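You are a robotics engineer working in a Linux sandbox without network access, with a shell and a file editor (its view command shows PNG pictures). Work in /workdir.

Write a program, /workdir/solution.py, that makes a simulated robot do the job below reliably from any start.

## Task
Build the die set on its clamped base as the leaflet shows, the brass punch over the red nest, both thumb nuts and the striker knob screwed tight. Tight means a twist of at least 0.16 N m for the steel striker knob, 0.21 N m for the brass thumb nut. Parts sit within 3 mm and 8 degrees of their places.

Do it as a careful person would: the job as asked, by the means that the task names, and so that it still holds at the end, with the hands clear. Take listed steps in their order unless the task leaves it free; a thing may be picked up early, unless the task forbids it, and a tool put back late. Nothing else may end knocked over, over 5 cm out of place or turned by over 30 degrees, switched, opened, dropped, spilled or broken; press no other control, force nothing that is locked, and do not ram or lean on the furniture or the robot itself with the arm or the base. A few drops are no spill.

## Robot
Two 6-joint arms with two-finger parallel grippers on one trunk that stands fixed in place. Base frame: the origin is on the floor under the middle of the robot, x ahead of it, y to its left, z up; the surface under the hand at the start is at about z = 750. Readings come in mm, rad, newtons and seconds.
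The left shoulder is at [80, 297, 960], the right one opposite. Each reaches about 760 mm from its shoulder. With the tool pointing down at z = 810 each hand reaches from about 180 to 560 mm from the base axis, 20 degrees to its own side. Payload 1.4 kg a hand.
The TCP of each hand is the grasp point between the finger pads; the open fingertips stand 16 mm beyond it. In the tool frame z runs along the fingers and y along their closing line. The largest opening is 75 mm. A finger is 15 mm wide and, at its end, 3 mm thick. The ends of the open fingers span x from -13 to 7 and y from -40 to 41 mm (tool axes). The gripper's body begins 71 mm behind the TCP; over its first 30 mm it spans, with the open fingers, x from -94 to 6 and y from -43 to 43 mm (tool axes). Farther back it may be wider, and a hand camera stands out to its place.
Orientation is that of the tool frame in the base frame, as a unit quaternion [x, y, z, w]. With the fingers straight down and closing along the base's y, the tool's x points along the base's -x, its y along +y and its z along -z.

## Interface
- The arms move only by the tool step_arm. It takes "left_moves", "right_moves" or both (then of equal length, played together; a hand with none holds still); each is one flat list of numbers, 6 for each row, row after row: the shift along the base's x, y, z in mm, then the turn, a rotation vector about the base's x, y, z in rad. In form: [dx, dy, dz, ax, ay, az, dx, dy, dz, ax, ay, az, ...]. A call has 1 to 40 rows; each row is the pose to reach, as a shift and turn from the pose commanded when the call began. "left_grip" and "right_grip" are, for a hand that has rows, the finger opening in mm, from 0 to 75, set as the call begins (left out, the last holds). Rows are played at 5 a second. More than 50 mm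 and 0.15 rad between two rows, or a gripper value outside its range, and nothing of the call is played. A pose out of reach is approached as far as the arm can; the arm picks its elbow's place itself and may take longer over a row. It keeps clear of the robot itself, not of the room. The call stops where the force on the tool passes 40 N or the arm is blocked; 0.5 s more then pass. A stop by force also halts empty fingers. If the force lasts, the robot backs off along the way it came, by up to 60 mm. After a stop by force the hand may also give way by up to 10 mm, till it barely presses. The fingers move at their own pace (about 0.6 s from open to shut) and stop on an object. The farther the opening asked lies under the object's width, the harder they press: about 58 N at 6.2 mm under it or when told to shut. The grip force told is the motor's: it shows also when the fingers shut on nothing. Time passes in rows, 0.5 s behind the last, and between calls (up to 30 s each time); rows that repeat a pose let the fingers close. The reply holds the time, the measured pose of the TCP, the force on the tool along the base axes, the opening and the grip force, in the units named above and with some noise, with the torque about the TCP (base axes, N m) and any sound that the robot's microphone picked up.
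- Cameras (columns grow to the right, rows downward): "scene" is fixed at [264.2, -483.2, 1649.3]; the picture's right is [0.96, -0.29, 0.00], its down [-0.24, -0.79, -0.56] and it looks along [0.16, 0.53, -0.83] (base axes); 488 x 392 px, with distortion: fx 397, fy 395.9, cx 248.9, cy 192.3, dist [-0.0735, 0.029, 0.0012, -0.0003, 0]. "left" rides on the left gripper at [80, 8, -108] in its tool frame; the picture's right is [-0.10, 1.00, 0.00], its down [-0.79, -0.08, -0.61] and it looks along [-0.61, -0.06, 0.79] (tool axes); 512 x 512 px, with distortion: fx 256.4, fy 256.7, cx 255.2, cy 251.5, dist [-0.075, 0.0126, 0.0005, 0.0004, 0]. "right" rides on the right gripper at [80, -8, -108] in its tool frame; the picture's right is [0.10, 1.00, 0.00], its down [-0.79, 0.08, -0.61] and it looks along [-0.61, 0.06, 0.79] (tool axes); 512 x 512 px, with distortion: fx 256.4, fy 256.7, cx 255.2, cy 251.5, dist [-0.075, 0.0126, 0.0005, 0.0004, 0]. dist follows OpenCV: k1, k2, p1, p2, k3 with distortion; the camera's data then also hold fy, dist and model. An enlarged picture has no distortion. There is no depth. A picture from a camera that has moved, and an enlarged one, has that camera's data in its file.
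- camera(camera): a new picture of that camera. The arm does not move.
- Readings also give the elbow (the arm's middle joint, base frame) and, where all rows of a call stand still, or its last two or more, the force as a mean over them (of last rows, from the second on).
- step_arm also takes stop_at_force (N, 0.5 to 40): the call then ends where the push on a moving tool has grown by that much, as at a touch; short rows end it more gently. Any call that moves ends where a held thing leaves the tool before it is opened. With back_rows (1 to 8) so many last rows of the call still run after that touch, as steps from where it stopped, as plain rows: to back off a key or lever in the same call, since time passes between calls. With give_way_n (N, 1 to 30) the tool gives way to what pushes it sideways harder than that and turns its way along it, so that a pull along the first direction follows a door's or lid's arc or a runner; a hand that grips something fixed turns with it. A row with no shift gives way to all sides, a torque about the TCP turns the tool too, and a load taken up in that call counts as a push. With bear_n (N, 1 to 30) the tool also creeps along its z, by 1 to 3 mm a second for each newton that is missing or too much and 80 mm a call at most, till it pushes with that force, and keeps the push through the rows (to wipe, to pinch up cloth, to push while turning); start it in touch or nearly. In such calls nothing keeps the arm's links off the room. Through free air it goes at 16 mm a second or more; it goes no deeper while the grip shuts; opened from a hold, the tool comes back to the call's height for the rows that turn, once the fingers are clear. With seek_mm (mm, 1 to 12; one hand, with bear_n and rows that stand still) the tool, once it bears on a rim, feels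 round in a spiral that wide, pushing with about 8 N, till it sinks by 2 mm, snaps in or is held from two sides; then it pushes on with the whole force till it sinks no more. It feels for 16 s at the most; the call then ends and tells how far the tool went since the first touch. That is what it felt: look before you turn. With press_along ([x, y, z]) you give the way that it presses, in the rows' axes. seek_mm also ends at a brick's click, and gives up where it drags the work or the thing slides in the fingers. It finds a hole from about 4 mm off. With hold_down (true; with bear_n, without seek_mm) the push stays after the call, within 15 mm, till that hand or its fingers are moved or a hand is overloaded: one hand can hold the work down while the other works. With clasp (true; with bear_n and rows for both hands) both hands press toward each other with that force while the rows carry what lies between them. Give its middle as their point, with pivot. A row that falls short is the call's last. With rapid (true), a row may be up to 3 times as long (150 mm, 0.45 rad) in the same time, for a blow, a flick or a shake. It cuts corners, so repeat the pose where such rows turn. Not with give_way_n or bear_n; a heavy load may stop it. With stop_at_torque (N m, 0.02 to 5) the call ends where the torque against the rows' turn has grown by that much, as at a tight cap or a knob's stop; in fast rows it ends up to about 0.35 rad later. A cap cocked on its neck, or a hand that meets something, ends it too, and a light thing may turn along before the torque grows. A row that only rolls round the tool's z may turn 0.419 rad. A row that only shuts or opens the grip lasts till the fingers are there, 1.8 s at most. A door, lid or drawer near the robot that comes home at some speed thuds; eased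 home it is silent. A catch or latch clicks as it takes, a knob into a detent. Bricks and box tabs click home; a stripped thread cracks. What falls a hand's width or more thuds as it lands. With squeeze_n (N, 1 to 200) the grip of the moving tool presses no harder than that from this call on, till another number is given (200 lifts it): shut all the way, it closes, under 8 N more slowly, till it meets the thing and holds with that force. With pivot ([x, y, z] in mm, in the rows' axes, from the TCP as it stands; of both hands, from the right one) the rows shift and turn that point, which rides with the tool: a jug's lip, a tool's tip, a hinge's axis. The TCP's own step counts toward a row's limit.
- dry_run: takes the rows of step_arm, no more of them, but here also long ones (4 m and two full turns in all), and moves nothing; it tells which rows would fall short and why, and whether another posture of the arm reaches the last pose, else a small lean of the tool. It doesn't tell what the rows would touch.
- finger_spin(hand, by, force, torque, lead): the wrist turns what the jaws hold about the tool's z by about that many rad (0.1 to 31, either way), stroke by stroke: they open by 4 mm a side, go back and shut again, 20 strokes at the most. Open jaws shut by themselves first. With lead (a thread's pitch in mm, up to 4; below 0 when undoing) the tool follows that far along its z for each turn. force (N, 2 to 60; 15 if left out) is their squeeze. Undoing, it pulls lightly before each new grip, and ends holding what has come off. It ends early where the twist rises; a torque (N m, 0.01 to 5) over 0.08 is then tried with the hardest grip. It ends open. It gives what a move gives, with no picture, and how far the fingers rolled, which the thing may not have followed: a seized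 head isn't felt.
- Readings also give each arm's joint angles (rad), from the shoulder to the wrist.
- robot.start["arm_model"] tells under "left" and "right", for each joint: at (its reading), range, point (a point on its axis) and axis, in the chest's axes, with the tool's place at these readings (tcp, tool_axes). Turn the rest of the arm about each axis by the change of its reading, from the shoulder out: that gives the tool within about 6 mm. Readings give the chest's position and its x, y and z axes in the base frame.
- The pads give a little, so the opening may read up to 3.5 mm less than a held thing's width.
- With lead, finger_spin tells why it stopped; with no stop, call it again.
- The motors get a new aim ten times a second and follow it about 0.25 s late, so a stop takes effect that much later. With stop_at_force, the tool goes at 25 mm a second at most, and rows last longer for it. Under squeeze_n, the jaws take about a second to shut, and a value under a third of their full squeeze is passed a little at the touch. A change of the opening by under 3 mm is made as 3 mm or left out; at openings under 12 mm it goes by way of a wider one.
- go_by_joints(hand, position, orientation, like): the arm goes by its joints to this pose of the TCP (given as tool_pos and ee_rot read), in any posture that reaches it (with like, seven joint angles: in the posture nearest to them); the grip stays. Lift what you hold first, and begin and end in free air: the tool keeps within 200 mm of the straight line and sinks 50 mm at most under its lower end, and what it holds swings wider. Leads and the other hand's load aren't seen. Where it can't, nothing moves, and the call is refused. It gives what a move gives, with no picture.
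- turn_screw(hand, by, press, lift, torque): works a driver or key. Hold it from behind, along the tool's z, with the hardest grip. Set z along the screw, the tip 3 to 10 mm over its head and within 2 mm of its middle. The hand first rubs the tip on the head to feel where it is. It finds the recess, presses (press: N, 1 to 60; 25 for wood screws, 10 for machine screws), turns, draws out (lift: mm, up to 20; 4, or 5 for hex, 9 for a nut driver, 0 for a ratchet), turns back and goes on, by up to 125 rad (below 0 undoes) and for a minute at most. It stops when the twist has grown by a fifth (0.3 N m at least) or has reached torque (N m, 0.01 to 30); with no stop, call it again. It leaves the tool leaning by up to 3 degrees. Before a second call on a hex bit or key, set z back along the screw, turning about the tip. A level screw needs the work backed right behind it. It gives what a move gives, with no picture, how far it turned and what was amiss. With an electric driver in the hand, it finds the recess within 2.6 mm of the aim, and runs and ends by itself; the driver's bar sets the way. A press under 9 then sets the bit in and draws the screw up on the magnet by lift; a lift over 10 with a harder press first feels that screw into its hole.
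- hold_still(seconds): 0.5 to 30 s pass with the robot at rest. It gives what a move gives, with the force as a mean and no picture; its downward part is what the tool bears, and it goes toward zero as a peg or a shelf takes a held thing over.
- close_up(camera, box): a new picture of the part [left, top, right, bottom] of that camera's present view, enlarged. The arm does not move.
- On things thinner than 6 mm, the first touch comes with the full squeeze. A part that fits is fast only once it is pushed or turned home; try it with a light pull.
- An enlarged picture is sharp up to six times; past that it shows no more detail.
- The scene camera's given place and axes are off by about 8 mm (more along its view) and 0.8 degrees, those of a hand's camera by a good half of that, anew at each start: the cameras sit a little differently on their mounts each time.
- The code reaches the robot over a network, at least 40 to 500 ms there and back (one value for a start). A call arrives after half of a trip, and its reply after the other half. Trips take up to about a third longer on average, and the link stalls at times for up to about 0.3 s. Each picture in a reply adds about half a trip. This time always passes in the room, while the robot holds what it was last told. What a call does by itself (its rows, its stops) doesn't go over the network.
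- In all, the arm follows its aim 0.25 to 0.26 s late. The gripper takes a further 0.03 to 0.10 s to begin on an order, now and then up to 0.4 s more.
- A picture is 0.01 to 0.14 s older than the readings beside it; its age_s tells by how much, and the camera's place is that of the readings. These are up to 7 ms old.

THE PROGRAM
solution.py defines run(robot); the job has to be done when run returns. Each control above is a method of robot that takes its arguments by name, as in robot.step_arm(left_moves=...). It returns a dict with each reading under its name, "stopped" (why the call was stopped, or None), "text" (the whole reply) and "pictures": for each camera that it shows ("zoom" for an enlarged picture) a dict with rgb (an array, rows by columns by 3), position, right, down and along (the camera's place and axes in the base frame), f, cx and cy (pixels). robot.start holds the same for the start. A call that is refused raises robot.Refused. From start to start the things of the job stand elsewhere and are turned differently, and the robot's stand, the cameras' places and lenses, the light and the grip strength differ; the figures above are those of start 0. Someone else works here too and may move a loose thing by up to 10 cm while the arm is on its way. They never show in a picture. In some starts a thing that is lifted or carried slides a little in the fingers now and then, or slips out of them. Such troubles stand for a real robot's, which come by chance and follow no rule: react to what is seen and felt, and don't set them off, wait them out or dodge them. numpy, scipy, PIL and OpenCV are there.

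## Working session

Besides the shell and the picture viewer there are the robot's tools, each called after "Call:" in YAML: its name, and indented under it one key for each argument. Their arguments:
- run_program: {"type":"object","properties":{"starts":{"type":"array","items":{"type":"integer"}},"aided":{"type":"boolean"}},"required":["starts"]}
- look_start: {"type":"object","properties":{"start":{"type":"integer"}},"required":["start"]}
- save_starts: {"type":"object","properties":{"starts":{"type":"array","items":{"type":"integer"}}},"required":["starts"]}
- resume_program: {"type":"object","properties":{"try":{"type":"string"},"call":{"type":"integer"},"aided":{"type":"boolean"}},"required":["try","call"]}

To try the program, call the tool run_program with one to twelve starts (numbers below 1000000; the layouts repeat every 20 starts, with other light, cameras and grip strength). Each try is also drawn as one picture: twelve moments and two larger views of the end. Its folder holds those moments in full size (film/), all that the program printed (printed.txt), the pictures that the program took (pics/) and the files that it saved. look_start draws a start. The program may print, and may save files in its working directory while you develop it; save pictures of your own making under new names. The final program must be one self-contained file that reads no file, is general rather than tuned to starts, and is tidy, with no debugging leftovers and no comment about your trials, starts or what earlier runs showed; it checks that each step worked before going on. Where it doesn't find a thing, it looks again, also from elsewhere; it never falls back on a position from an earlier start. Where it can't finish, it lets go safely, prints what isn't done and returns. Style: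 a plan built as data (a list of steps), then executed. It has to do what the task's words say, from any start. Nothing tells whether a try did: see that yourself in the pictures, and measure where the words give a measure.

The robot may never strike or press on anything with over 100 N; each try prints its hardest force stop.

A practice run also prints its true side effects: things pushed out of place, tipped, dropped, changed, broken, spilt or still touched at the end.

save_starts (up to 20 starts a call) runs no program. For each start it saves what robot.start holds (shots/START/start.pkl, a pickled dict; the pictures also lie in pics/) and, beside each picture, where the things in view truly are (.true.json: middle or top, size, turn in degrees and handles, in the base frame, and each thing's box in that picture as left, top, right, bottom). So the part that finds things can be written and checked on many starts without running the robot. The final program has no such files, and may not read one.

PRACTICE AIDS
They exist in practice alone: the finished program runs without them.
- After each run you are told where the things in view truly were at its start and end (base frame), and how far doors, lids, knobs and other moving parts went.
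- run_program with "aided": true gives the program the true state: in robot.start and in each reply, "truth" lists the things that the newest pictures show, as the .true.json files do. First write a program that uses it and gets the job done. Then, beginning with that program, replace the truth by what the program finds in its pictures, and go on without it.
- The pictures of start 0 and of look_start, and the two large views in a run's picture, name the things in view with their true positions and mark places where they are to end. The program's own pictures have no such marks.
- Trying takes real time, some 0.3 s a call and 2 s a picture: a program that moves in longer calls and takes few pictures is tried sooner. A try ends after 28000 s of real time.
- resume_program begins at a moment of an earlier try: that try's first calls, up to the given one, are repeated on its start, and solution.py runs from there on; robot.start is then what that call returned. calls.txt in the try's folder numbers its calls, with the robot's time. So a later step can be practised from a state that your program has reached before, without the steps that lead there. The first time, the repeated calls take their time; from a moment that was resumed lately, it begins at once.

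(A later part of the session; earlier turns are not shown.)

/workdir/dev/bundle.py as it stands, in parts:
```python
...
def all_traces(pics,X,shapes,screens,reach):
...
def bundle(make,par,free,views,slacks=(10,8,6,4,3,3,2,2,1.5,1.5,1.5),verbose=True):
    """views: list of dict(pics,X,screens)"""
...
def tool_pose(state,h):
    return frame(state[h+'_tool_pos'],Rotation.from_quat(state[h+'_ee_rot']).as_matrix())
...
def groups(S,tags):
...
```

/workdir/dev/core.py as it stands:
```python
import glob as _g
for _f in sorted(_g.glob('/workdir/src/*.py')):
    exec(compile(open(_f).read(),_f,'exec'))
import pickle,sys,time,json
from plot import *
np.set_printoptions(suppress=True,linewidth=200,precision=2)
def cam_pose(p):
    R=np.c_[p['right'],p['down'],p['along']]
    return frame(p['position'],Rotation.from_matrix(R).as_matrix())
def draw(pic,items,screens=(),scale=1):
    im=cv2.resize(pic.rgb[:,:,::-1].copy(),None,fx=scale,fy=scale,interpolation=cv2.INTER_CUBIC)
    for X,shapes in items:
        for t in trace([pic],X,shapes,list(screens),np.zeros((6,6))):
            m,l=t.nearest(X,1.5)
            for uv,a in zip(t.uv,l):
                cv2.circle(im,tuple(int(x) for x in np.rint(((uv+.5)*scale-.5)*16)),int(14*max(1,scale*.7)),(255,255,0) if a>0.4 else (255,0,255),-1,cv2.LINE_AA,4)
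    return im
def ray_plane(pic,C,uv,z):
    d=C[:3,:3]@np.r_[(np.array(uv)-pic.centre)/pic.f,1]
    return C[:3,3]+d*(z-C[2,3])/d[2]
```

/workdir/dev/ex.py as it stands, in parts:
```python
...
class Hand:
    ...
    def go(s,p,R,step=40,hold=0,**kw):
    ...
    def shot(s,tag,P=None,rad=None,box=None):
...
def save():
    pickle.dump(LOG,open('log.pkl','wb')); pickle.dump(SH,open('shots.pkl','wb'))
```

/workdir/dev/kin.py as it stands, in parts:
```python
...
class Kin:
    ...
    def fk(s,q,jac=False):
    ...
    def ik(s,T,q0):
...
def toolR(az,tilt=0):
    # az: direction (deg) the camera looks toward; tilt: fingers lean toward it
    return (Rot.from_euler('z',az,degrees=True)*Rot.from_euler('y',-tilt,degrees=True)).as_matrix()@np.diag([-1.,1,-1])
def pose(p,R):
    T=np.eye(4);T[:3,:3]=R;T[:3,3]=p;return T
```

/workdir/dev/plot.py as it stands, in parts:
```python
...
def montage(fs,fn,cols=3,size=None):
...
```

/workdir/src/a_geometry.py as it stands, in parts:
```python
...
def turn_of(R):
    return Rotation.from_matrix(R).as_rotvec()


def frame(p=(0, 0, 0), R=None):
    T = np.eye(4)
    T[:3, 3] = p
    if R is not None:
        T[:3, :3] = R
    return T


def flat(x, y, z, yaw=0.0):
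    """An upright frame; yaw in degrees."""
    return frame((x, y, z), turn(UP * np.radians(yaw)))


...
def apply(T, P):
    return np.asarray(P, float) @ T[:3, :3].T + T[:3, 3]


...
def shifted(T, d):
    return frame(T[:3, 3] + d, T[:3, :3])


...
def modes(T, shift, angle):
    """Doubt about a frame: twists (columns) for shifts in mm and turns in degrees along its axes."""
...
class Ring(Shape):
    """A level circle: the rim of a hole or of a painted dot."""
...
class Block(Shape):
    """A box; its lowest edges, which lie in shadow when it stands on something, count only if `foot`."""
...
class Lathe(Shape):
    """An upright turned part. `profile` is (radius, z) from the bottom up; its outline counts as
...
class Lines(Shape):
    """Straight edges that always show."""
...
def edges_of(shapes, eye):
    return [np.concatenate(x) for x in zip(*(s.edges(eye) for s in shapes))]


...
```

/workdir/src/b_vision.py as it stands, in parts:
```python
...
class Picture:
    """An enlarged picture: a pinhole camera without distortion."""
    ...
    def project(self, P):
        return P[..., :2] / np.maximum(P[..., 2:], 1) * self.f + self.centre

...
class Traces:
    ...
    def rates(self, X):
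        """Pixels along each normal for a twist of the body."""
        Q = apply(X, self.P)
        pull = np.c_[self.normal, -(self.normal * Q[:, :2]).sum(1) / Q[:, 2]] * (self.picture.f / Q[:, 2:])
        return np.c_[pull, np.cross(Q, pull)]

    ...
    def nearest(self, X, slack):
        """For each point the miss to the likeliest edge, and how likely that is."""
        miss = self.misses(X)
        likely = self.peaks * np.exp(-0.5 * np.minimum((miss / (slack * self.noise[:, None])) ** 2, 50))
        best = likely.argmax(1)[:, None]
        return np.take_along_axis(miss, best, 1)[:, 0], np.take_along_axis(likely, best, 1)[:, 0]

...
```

View /workdir/tmp/a.png

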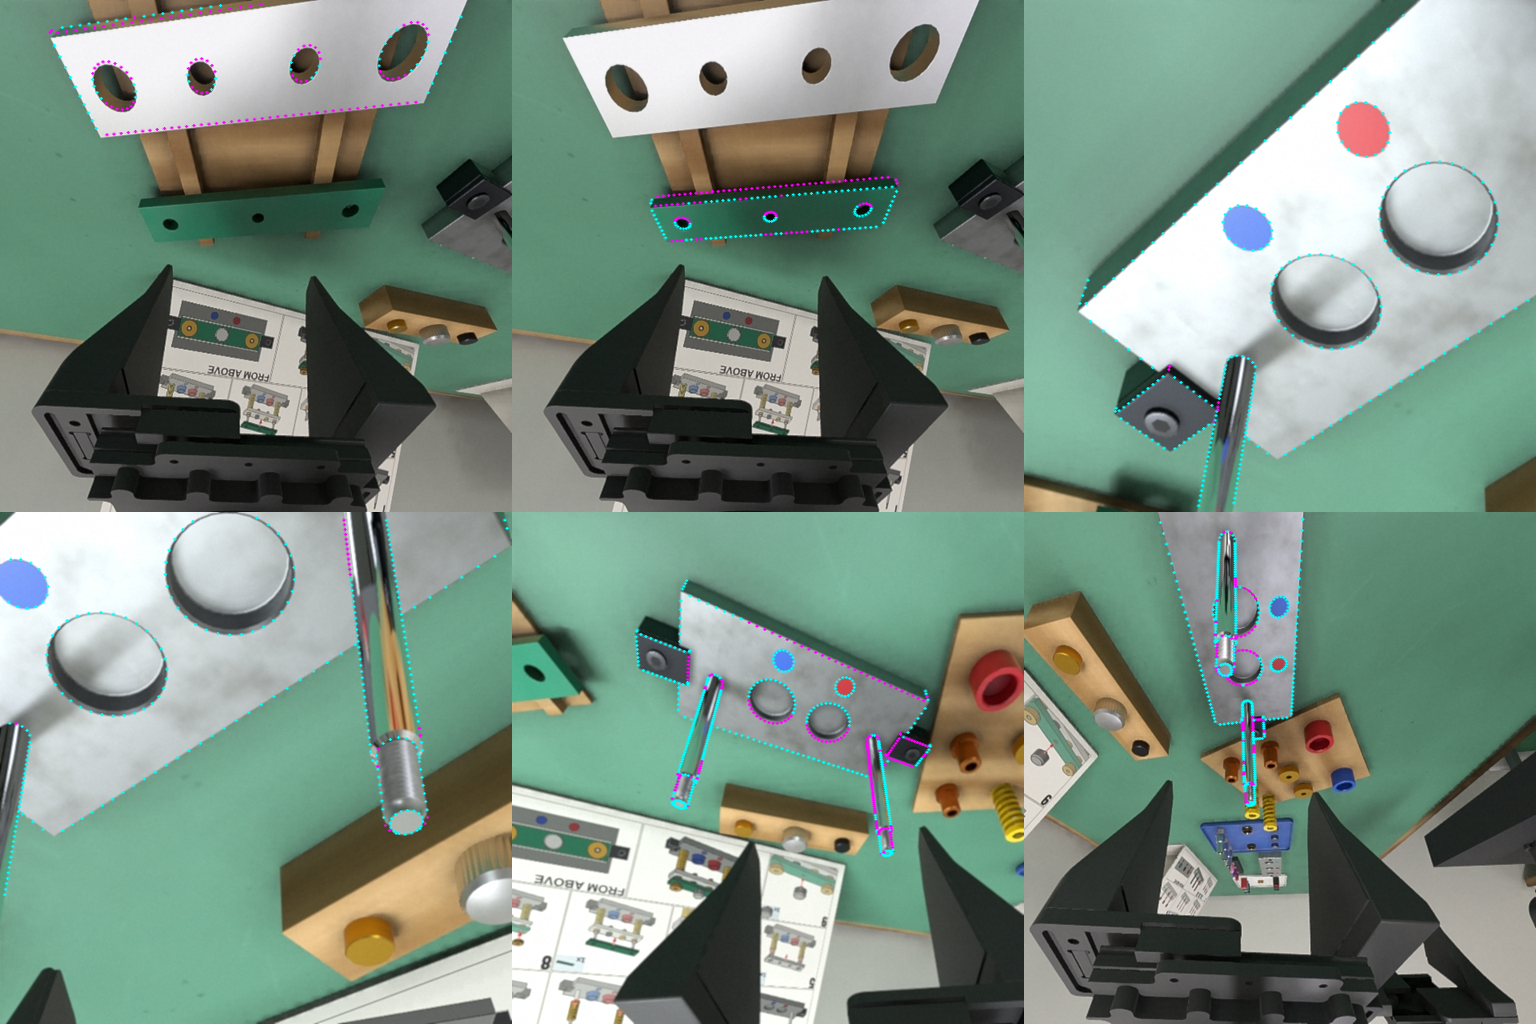

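```bash
cd /workdir/dev; cat > t6.py <<'EOF'
from bundle import *
acc={}
for i in range(20):
    T={}
    for c in ['scene','left','right']:
        for t in json.load(open(f'../shots/{i}/pics/000_{c}.true.json'))['things']: T[(t['name'],tuple(t['centre']))]=t
    T=list(T.values())
    for hold,names in [('wooden peg board',['nest','spring','bush','nut']),('plate rest',['punch plate','backing'])]:
        b=[t for t in T if t['name']==hold]
        if not b: continue
        F=flat(*b[0]['centre'][:2],750,b[0]['yaw'])
        for t in T:
            if any(n in t['name'] for n in names):
                p=apply(inv(F),t['centre']); acc.setdefault((t['name'],int(round(p[0]/28/2)),int(round(p[1]/58))),[]).append(p)
for k,v in sorted(acc.items()): print(k,len(v),np.mean(v,0),np.std(v,0))
S=pickle.load(open('../runs/004_start0/shots.pkl','rb'))
def make(p):
    g=type('P',(),p); z=9
    out=[Block((-88,88),(-95,95),(0,g.H),foot=False)]
    for s in (-1,1):
        x,y=s*g.a,-g.b
        out+=[Lathe([(g.nr,z),(g.nr,z+24-g.nc),(g.nr-g.nc,z+24)],x=x,y=y),Ring(x,y,z+24,g.ni)]
    for x,y in [(-g.a,0),(0,0)]:
        out+=[Lathe([(g.tr,z+g.t0),(g.tr,z+g.t1)],creases=(1,),x=x,y=y),Ring(x,y,z+g.t1,g.ti)]
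    for x,y in [(-g.a,g.b),(0,g.b)]:
        out+=[Lathe([(g.sr,z),(g.sr,z+60)],creases=(1,),x=x,y=y),Ring(x,y,z+60,g.si)]
    for x,y in [(g.a,g.b),(g.a,0)]:
        out+=[Lathe([(g.fr,z),(g.fr,z+g.fh),(g.br,z+g.fh),(g.br,z+30-g.bc),(g.br-g.bd,z+30)],creases=(1,),x=x,y=y),Ring(x,y,z+30,g.bi)]
    return out
par=dict(H=9.,a=56.,b=60.,nr=16.,nc=.8,ni=12.,tr=15.,t0=3.,t1=15.,ti=4.,sr=11.,si=5.6,fr=12.,fh=8.,br=8.8,bc=1.2,bd=1.2,bi=5.5)
V=groups(S,['board','boardz'])
B=flat(436,207,750,-64)
for v in V:
    X=inv(v['C'])@B; D=modes(inv(v['C'])@v['T'],6,3)
    f=fit(v['pics'][:1],X,make(par),D,v['screens']); v['X']=f.pose
    print(f.share,f.count,(v['C']@f.pose)[:3,3]-B[:3,3],np.degrees(turn_of((v['C']@f.pose@inv(B))[:3,:3])))
bundle(make,par,list(par),V,(6,4,3,3,2,2,1.5,1.5,1.5))
ims=[draw(V[i]['pics'][j],[(V[i]['X'],make(par))],V[i]['screens']) for i,j in [(0,1),(0,2),(2,1),(4,1)]]
def make(p):
    g=type('P',(),p)
    out=[Block((-80,80),(-22,22),(0,g.H),foot=False)]
    for s in (-1,1): out+=[Lathe([(g.pr,g.H),(g.pr,g.ph-g.pc),(g.pr-g.pc,g.ph)],x=s*g.a)]
    out+=[Lathe([(g.kr,g.k0),(g.kr,g.k1),(g.kr2,g.k2),(6,g.k3)])]
    return out
par=dict(H=34.,a=55.,pr=9.5,ph=44.,pc=.7,kr=14.,k0=34.,k1=50.,kr2=12.3,k2=52.,k3=53.)
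V=groups(S,['block']);B=flat(614,47,750,-85)
for v in V:
    X=inv(v['C'])@B; D=modes(inv(v['C'])@v['T'],6,3)
    f=fit(v['pics'][:1],X,make(par),D,v['screens']); v['X']=f.pose
    print(f.share,f.count,(v['C']@f.pose)[:3,3]-B[:3,3],np.degrees(turn_of((v['C']@f.pose@inv(B))[:3,:3])))
bundle(make,par,[k for k in par if k!='H'],V,(4,3,3,2,2,1.5,1.5,1.5))
ims+=[draw(V[1]['pics'][0],[(V[1]['X'],make(par))],V[1]['screens'])]
def rest(p):
    g=type('P',(),p)
    out=[Block((-g.L,g.L),(-g.W,g.W),(0,g.H),foot=False)]+[Block(sorted((s*g.a,s*g.b)),(-g.W2,g.W2),(g.H,16),foot=False) for s in (-1,1)]
    return out+[Block((-82,82),(-65,-25),(16,28)),Block((-82,82),(23,57),(16,26))]
par=dict(L=70.,W=75.,H=4.,a=40.,b=50.,W2=73.)
V=groups(S,['plates','platesz']);B=flat(515,-239,750,-61)
for v in V:
    X=inv(v['C'])@B; D=modes(inv(v['C'])@v['T'],6,3)
    f=fit(v['pics'][:1],X,rest(par),D,v['screens']); v['X']=f.pose
bundle(rest,par,list(par),V)
ims+=[draw(V[1]['pics'][0],[(V[1]['X'],rest(par))],V[1]['screens'])]
montage(ims,'../tmp/a.png',3)
EOF
python3 t6.py
```

```text
('blue nest', -1, -1) 15 [-56.11 -60.02  21.  ] [0.67 0.49 0.  ]
('brass thumb nut', -1, 0) 15 [-58.     1.99  16.  ] [0.45 0.44 0.  ]
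('brass thumb nut', 0, 0) 15 [ 0.04  2.   16.  ] [0.39 0.35 0.  ]
('bronze bush', 1, 0) 15 [58.    2.12 24.  ] [0.36 0.54 0.  ]
('bronze bush', 1, 1) 15 [57.93 62.15 24.  ] [0.54 0.4  0.  ]
('green backing plate', 0, 1) 18 [ 0.26 40.02 21.  ] [0.43 0.32 0.  ]
('red nest', 1, -1) 15 [ 55.95 -59.99  21.  ] [0.49 0.48 0.  ]
('silver punch plate', 0, -1) 18 [  0.14 -45.09  22.  ] [0.46 0.4  0.  ]
('yellow die spring', -1, 1) 15 [-58.03  63.99  39.  ] [0.44 0.43 0.  ]
('yellow die spring', 0, 1) 15 [-0.06 64.08 39.  ] [0.45 0.41 0.  ]
0.39986779414238105 296.7019032536467 [ 0.33  1.42 -0.64] [-1.25  2.74 -0.61]
0.4234929156343046 263.41259352453744 [-0.41 -2.59 -2.54] [-0.7   3.55 -0.68]
0.4610641546385764 277.560621092423 [-3.77 -2.18 -3.33] [-0.23  4.08 -0.52]
0.34048779543391516 247.53462728045633 [ 2.15  5.86 -5.  ] [-0.02  0.65  0.57]
0.38115305841230196 207.34726377629227 [ 3.2  -2.5  -2.41] [-1.06  1.09 -0.48]
share 0.45 H 8.12(0.09), a 56.89(0.04), b 60.34(0.04), nr 15.62(0.02), nc 0.86(0.07), ni 11.59(1.82), tr 14.54(0.02), t0 5.47(0.16), t1 17.51(0.05), ti 4.11(0.02), sr 10.41(0.01), si 5.40(0.04), fr 11.95(0.02), fh 3.92(0.08), br 8.63(0.02), bc 2.85(0.08), bd 2.11(0.08), bi 6.26(0.03)
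0.7336112082838453 157.72640978102675 [ 3.13 -5.82 -4.49] [-0.76  0.71 -0.01]
0.6720649171313474 137.77330801192622 [ 6.49 -4.81 -4.09] [-1.21  0.19 -0.07]
0.7672167137421889 148.07282575224247 [ 2.9  -5.82 -6.27] [-0.82  0.47 -0.22]
share 0.89 a 55.19(0.05), pr 9.09(0.03), ph 44.54(1.82), pc 1.05(0.08), kr 13.90(0.04), k0 33.67(1.82), k1 48.39(0.25), kr2 11.95(0.23), k2 51.38(0.20), k3 53.00(1.82)
share 0.73 L 70.31(0.09), W 74.95(0.08), H 4.77(0.16), a 38.13(0.03), b 49.81(0.04), W2 74.53(0.07)
```

View /workdir/tmp/a.png

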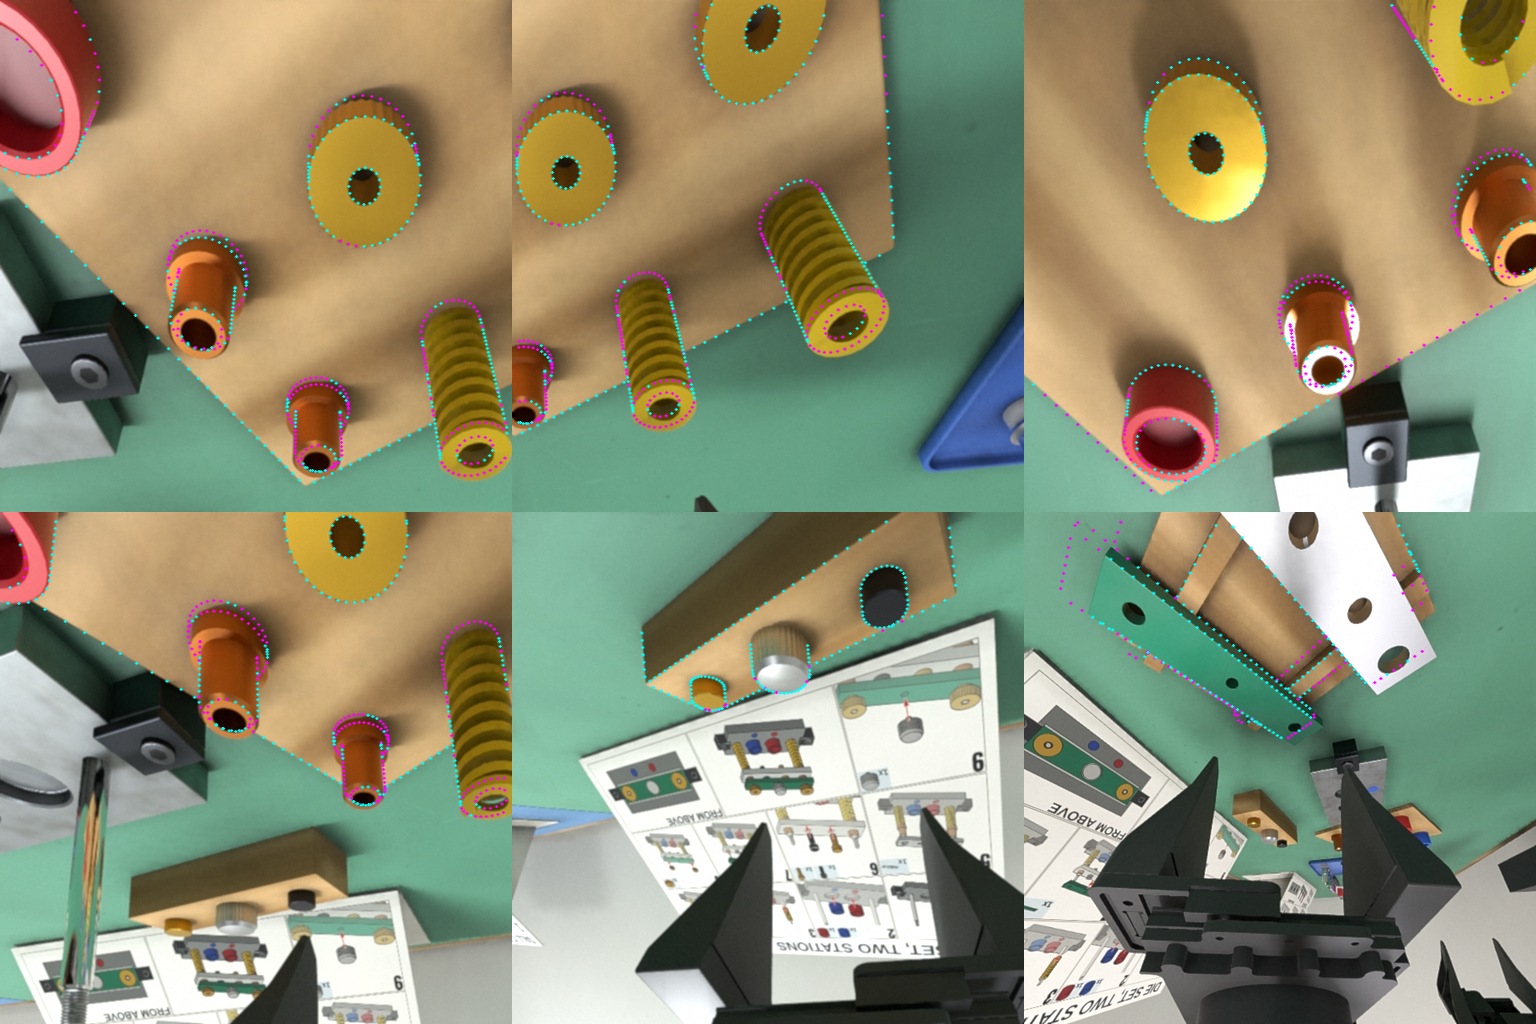

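```bash
cd /workdir/dev; cat > t7.py <<'EOF'
from bundle import *
S=pickle.load(open('../runs/004_start0/shots.pkl','rb'))
def make(p):
    g=type('P',(),p); z=9
    out=[Block((-88,88),(-95,95),(0,g.H),foot=False)]
    for s in (-1,1):
        x,y=s*56,-60
        out+=[Lathe([(g.nr,z),(g.nr,z+g.nh-g.nc),(g.nr-g.nc,z+g.nh)],x=x,y=y,step=1.7),Ring(x,y,z+g.nh,g.ni)]
    for x,y in [(-58,2),(0,2)]:
        out+=[Lathe([(g.tr,z+g.t0),(g.tr,z+g.t1)],creases=(1,),x=x,y=y,step=1.7),Ring(x,y,z+g.t1,g.ti)]
    for x,y in [(-58,64),(0,64)]:
        out+=[Lathe([(g.sr,z),(g.sr,z+g.sh)],creases=(1,),x=x,y=y,step=1.7),Ring(x,y,z+g.sh,g.si)]
    for x,y in [(58,62),(58,2)]:
        out+=[Lathe([(g.fr,z),(g.fr,z+g.fh),(g.br,z+g.fh),(g.br,z+g.bh-g.bc),(g.br-g.bd,z+g.bh)],creases=(1,),x=x,y=y,step=1.7),Ring(x,y,z+g.bh,g.bi)]
    return out
par=dict(H=9.,nr=16.,nc=.8,nh=24.,ni=11.7,tr=15.,t0=3.,t1=15.,ti=4.,sr=11.,si=5.6,sh=60.,fr=12.,fh=8.,br=8.8,bc=1.2,bd=1.2,bi=5.5,bh=30.)
V=groups(S,['board','boardz'])
B=flat(436,207,750,-64)
for v in V:
    X=inv(v['C'])@B; D=modes(inv(v['C'])@v['T'],6,3)
    f=fit(v['pics'][:1],X,make(par),D,v['screens']); v['X']=f.pose
    print(f.share,f.count,(v['C']@f.pose)[:3,3]-B[:3,3],np.degrees(turn_of((v['C']@f.pose@inv(B))[:3,:3])))
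bundle(make,par,list(par),V,(4,3,3,2,2,1.5,1.5,1.5))
ims=[draw(V[i]['pics'][j],[(V[i]['X'],make(par))],V[i]['screens']) for i,j in [(0,1),(1,1),(4,1)]]
montage(ims,'../tmp/a.png',3)
EOF
python3 t7.py
```

```text
0.595301385834542 483.38472529764806 [ 1.33  0.07 -3.42] [-0.32  1.43  0.26]
0.6269051041547306 411.87665342965795 [-1.28 -4.51 -3.97] [-0.54  1.65 -0.14]
0.6414896799829624 404.77998806924927 [-4.98 -2.77 -2.76] [ 0.53  2.08 -0.03]
0.6106402168469351 488.5121734775481 [ 2.32  5.91 -4.31] [-0.05  0.85  0.71]
0.5531941533498295 345.1931516902936 [ 3.85 -3.43 -2.18] [-0.71  1.71 -0.14]
share 0.80 H 7.76(0.04), nr 15.74(0.01), nc -0.01(0.02), nh 23.67(0.05), ni 12.21(0.02), tr 14.80(0.01), t0 4.56(0.09), t1 14.76(0.05), ti 4.20(0.02), sr 10.66(0.01), si 5.31(0.02), sh 59.44(0.04), fr 11.99(0.01), fh 7.47(0.04), br 8.78(0.01), bc 1.18(0.06), bd 1.14(0.10), bi 4.88(0.02), bh 29.87(0.05)
```

View /workdir/tmp/a.png

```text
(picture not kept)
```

```bash
cd /workdir/dev; cat > t8.py <<'EOF'
from bundle import *
from scipy.optimize import least_squares
S=pickle.load(open('../runs/004_start0/shots.pkl','rb'))
def nominal(h):
    g=1 if h=='left' else -1
    s=pickle.load(open('../shots/0/start.pkl','rb'))
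    return inv(tool_pose(s,h))@cam_pose(s['pictures'][h])
for i in (0,5,9):
    s=pickle.load(open(f'../shots/{i}/start.pkl','rb'))
    for h in ('left','right'):
        M=inv(tool_pose(s,h))@cam_pose(s['pictures'][h]); print(h,M[:3,3],np.degrees(turn_of(M[:3,:3])),s['pictures'][h]['f'],s['pictures'][h]['cx'])
M=inv(tool_pose(S[0]['state'],'right'))@cam_pose(S[0]['pic']); X=inv(M)
print([S[i]['state']['right_width'] for i in range(0,11,2)])
p0,p4=Picture(S[0]['pic']),Picture(S[4]['pic'])
w0,w4=S[0]['state']['right_width'],S[4]['state']['right_width']
obs={'tipin':[(116,166),(424,190),(720-512,175),(845-512,184)],'tipfar':[(117,195),(413,222),(719-512,205),(838-512,212)],'knee':[(52,228),(491,264),(677-512,237),(894-512,257)],'tipout':[(103,165),(437,192),(708-512,173),(858-512,185)]}
def res(v):
    r=[]
    for k,(n,o) in enumerate(obs.items()):
        x,d,z=v[3*k+1:3*k+4]
        for (p,w,s),uv in zip([(p0,w0,-1),(p0,w0,1),(p4,w4,-1),(p4,w4,1)],o):
            r+=list(p.project(apply(X,[x,s*(w/2+d)+v[0],z]))-uv)
    return r
r=least_squares(res,[0,5,0,16,-2,0,16,7,6,-2,5,2,16]); print(r.x,np.abs(r.fun).max())
EOF
python3 t8.py
```

```text
left [  80.42    7.78 -107.87] [-28.5  -31.43  91.74] 256.4 255.2
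right [  79.81   -7.   -107.14] [-30.57 -27.75  81.09] 256.4 255.2
left [  79.42    7.67 -107.98] [-28.41 -31.34  91.84] 256.4 255.2
right [  81.62   -8.76 -106.02] [-30.64 -27.73  81.01] 256.4 255.2
left [  80.1     7.19 -108.01] [-28.5  -31.21  91.84] 256.4 255.2
right [  80.52   -6.94 -107.1 ] [-30.7  -27.71  81.14] 256.4 255.2
[75.0, 50.0, 30.0, 15.0, 0.0, 0.0]
[ 3.9   2.99  0.28 20.37 -6.3   0.26 21.11  5.45  7.12 -9.89  3.65  3.17 19.28] 1.925582287929501
```

```bash
cd /workdir/dev; cat > t9.py <<'EOF'
from bundle import *
S=pickle.load(open('../runs/004_start0/shots.pkl','rb'))
def fingers(p,w):
    g=type('P',(),p); seg=[]
    for s in (1,-1):
        y=lambda d:s*(w/2+d)
        seg+=[((g.xa,y(g.da),13),(g.xb,y(g.db),-11)),((g.xb2,y(g.db2),-16),(g.xc,y(g.dc),-45))]
        if w>=28:
            seg+=[((g.xd,y(0),13),(g.xe,y(0),-45)),((g.xt0,y(0),g.zt),(g.xt1,y(0),g.zt))]
        seg+=[((g.xn,y(0.7),g.zn),(g.xn,y(2.3),g.zn))]
    return [Lines(seg,step=1.63)]
par=dict(xa=5.,da=3.3,xb=7.,db=6.8,xb2=7.3,db2=8.2,xc=10.,dc=24.,xd=-7.5,xe=-56.,xt0=-4.,xt1=3.,zt=16.,xn=4.3,zn=16.)
M=inv(tool_pose(S[0]['state'],'right'))@cam_pose(S[0]['pic']); X=inv(M)@frame((-1.5,3.9,4.4))
free=['da','db','db2','dc','xa','xb','xb2','xc','xd','xe','zn']
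for slack in (12,10,8,6,4,3,2,2,1.5,1.5):
    n=len(free);N=n+3;H=np.eye(N)*.5;g=np.zeros(N);tot=cnt=0
    for i in (0,2,4,6,8,10):
        w=S[i]['state']['right_width']; sh=fingers(par,w); eye=inv(X)[:3,3]; P0=edges_of(sh,eye)[0]
        dP=[]
        for k in free:
            P1=edges_of(fingers({**par,k:par[k]+.001},w),eye)[0]; dP.append((P1-P0)/.001 if len(P1)==len(P0) else 0*P0)
        for t,use in all_traces([Picture(S[i]['pic'])],X,sh,[],int(3*slack+3)):
            miss,l=t.nearest(X,slack);Jp=t.rates(X)
            J=np.c_[np.array([((d[use]@X[:3,:3].T)*Jp[:,:3]).sum(1) for d in dP]).T,Jp[:,:3]]
            wt=l/t.noise**2;H+=J.T@(J*wt[:,None]);g+=J.T@(wt*miss);tot+=l.sum();cnt+=len(l)
    d=np.linalg.solve(H,g)
    for k,nm in enumerate(free): par[nm]+=d[k]
    X=shifted(X,d[n:])
print(tot/cnt,{k:round(float(v),2) for k,v in par.items()},(M@X)[:3,3])
ims=[draw(Picture(S[i]['pic']),[(X,fingers(par,S[i]['state']['right_width']))]) for i in (0,4,10)]
montage(ims,'../tmp/a.png',3)
def undist(p,zoom=2):
    K=np.array([[p['f'],0,p['cx']],[0,p['fy'],p['cy']],[0,0,1]]);K2=np.array([[p['f']*zoom,0,255.5],[0,p['f']*zoom,255.5],[0,0,1]])
    return Picture(dict(rgb=cv2.undistort(p['rgb'],K,p['dist'],None,K2),f=p['f']*zoom,cx=255.5,cy=255.5))
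for h in ('left','right'):
    R=[];Ms=[]
    for i in range(20):
        s=pickle.load(open(f'../shots/{i}/start.pkl','rb')); Ms.append(inv(tool_pose(s,h))@cam_pose(s['pictures'][h]))
    Mn=frame(np.mean([m[:3,3] for m in Ms],0),Rotation.from_matrix([m[:3,:3] for m in Ms]).mean().as_matrix())
    print(h,Mn[:3,3],np.std([m[:3,3] for m in Ms],0),Mn[:3,:3].round(4).tolist())
    for i in range(20):
        s=pickle.load(open(f'../shots/{i}/start.pkl','rb'))
        f=fit([undist(s['pictures'][h],1.3)],inv(Mn),fingers(par,75),modes(np.eye(4),4,.4))
        E=Mn@f.pose; R.append(np.r_[E[:3,3],np.degrees(turn_of(E[:3,:3])),f.share])
    R=np.array(R);print(R[:6]);print('mean',R.mean(0),'sd',R.std(0),R[:,6].min())
EOF
python3 t9.py
```

```text
0.5941773481559606 {'xa': 6.11, 'da': 1.91, 'xb': 6.3, 'db': 6.04, 'xb2': 6.61, 'db2': 7.33, 'xc': 8.17, 'dc': 18.4, 'xd': -10.79, 'xe': -48.96, 'xt0': -4.0, 'xt1': 3.0, 'zt': 16.0, 'xn': 4.3, 'zn': 15.84} [-0.11  3.62  4.3 ]
left [  79.84    7.75 -107.84] [0.4  0.32 0.27] [[-0.0979, -0.7869, -0.6093], [0.9952, -0.0774, -0.06], [0.0, -0.6123, 0.7907]]
[[-1.54  0.5   1.3   0.45  0.46 -0.46  0.83]
 [-2.68  2.27  3.52  0.23  0.78  0.01  0.88]
 [-3.85 -0.5   0.59 -0.17  0.66 -0.03  0.86]
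 [ 1.95  0.3  -3.38 -0.05  0.49 -0.07  0.87]
 [-3.21  3.32 -2.44 -0.1   0.38 -0.17  0.83]
 [-2.04  0.16  1.42  0.11  0.44 -0.19  0.84]]
mean [ 2.11 -0.6  -2.32  0.14  0.65 -0.12  0.85] sd [4.22 2.45 4.68 0.19 0.29 0.16 0.03] 0.7576983970483575
right [  80.12   -7.8  -107.11] [0.79 0.71 0.36] [[0.0976, -0.7872, -0.6089], [0.9952, 0.0775, 0.0593], [0.0005, -0.6118, 0.791]]
[[-0.09  2.91  4.11  0.12  0.36  0.07  0.87]
 [ 5.28 -4.23 -3.33  0.15  0.53  0.01  0.88]
 [-3.53 -1.87  5.29  0.18  0.23  0.06  0.87]
 [ 3.57 -0.15 -2.82  0.14  0.69  0.18  0.88]
 [ 5.57  0.88 -2.45 -0.23  0.86  0.38  0.89]
 [ 7.93 -1.23  1.16  0.13  0.79  0.15  0.85]]
mean [ 3.05  0.01 -1.65  0.02  0.53  0.12  0.87] sd [3.86 2.73 4.76 0.28 0.18 0.19 0.01] 0.8448028270140725
```

View /workdir/tmp/a.png

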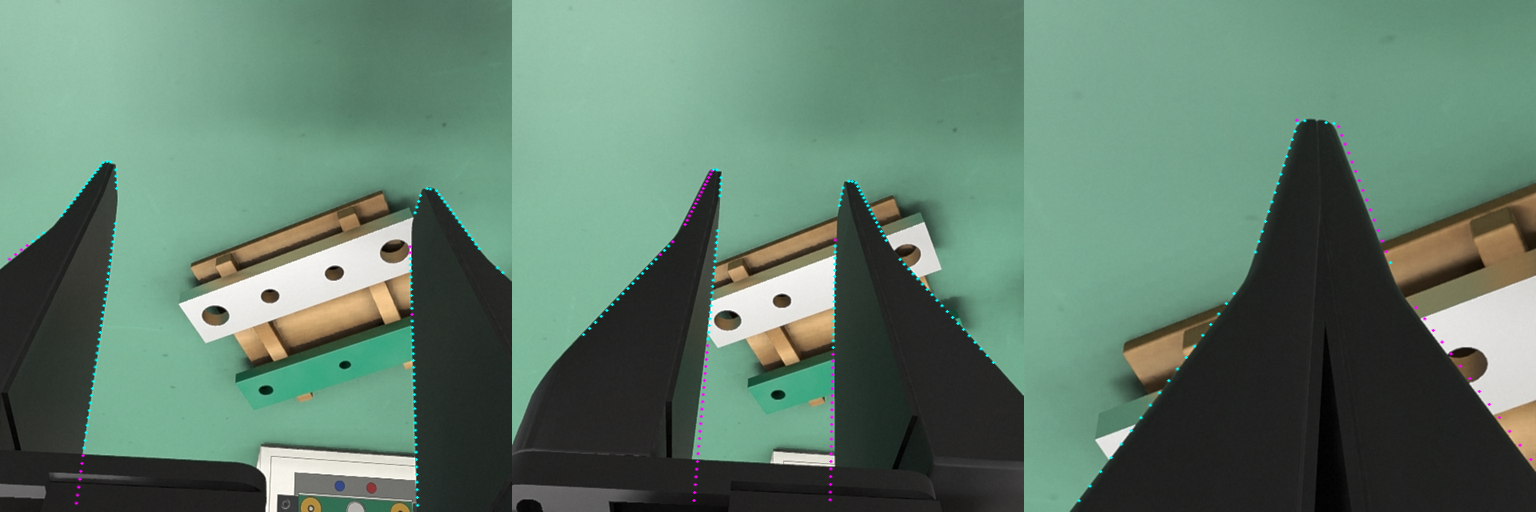

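```bash
cd /workdir; cat > solution.py <<'EOF'
import sys; sys.path.insert(0,'/workdir/dev')
from ex import *
def run(robot):
    st=robot.start
    K={h:Kin(st['arm_model'][h],np.array([0,0,960.])) for h in ['left','right']}
    H={h:Hand(robot,h) for h in K}
    for h,s in (('left',1),('right',-1)):
        H[h].go([300,s*330,960],toolR(0,-10))
        for w in [75,60,45,30,20]:
            H[h].go([300,s*330,960],toolR(0,-10),grip=w,hold=3)
            H[h].shot('finger',box=[150,170,360,380])
        H[h].go([300,s*330,960],toolR(0,0),grip=75,hold=3)
    def dither(h,amps,rep):
        A=H[h]; k=K[h]
        q,_=k.ik(pose(A.p,A.R),A.last[h+'_joint angles']); F,J=k.fk(q,True)
        b=np.array([2.5,6.5,-5.5,11,10,8])*1e-3
        rows=[]
        for i,a in enumerate(amps): rows+=[J@b*a*(-1)**i]*rep
        rows+=[np.zeros(6)]
        r=robot.step_arm(**{h+'_moves':[float(x) for x in np.concatenate(rows)]}); A.last=r
        m=np.array(r[h+'_tool_pos']); Rm=Rot.from_quat(r[h+'_ee_rot']).as_matrix()
        print('  dither',len(amps),rep,'err',(m-A.p).round(1),np.degrees(Rot.from_matrix(Rm@A.R.T).as_rotvec()).round(2),'dq',((np.array(r[h+'_joint angles'])-q)[k.idx]*1000).round(1),'F',r[h+'_ft_force'])
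    B=[485,10,800]
    rng=np.random.default_rng(1)
    for h,s in (('left',1),('right',-1)):
        A=H[h]
        P=np.array([480,s*70,940.]);Q=toolR(-30*s,20)
        A.go(P,Q,hold=2)
        for i,(amps,rep) in enumerate([(np.linspace(2,.5,12),1),(np.linspace(2,.5,12),2),(np.linspace(3,.5,24),1)]*2):
            d=rng.normal(size=3)*6; w=rng.normal(size=3)*.04
            A.go(P+d,Rot.from_rotvec(w).as_matrix()@Q); A.go(P,Q,hold=1); A.shot('small',B,150)
            dither(h,amps,rep); A.shot('small',B,150)
        for i in range(3):
            A.last=robot.hold_still(seconds=1); print(A.last[h+'_tool_pos'],A.last[h+'_ee_rot'],A.last[h+'_joint angles']); A.shot('small',B,150)
        for p,az,t in [([500,40,940],-50,30),([470,20,930],-80,20),([450,70,930],-110,15),([440,50,940],-30,5),([430,70,930],0,5),([440,60,930],30,10),([450,80,930],55,5),([500,40,950],-20,35),([400,100,980],-20,0),([380,60,900],-10,25)]:
            A.go(np.array(p)*[1,s,1],toolR(az*s,t),hold=2); A.shot('wide',B,150)
        A.go([300,s*330,960],toolR(0,0))
    save()
EOF
```

```text
(no output)
```

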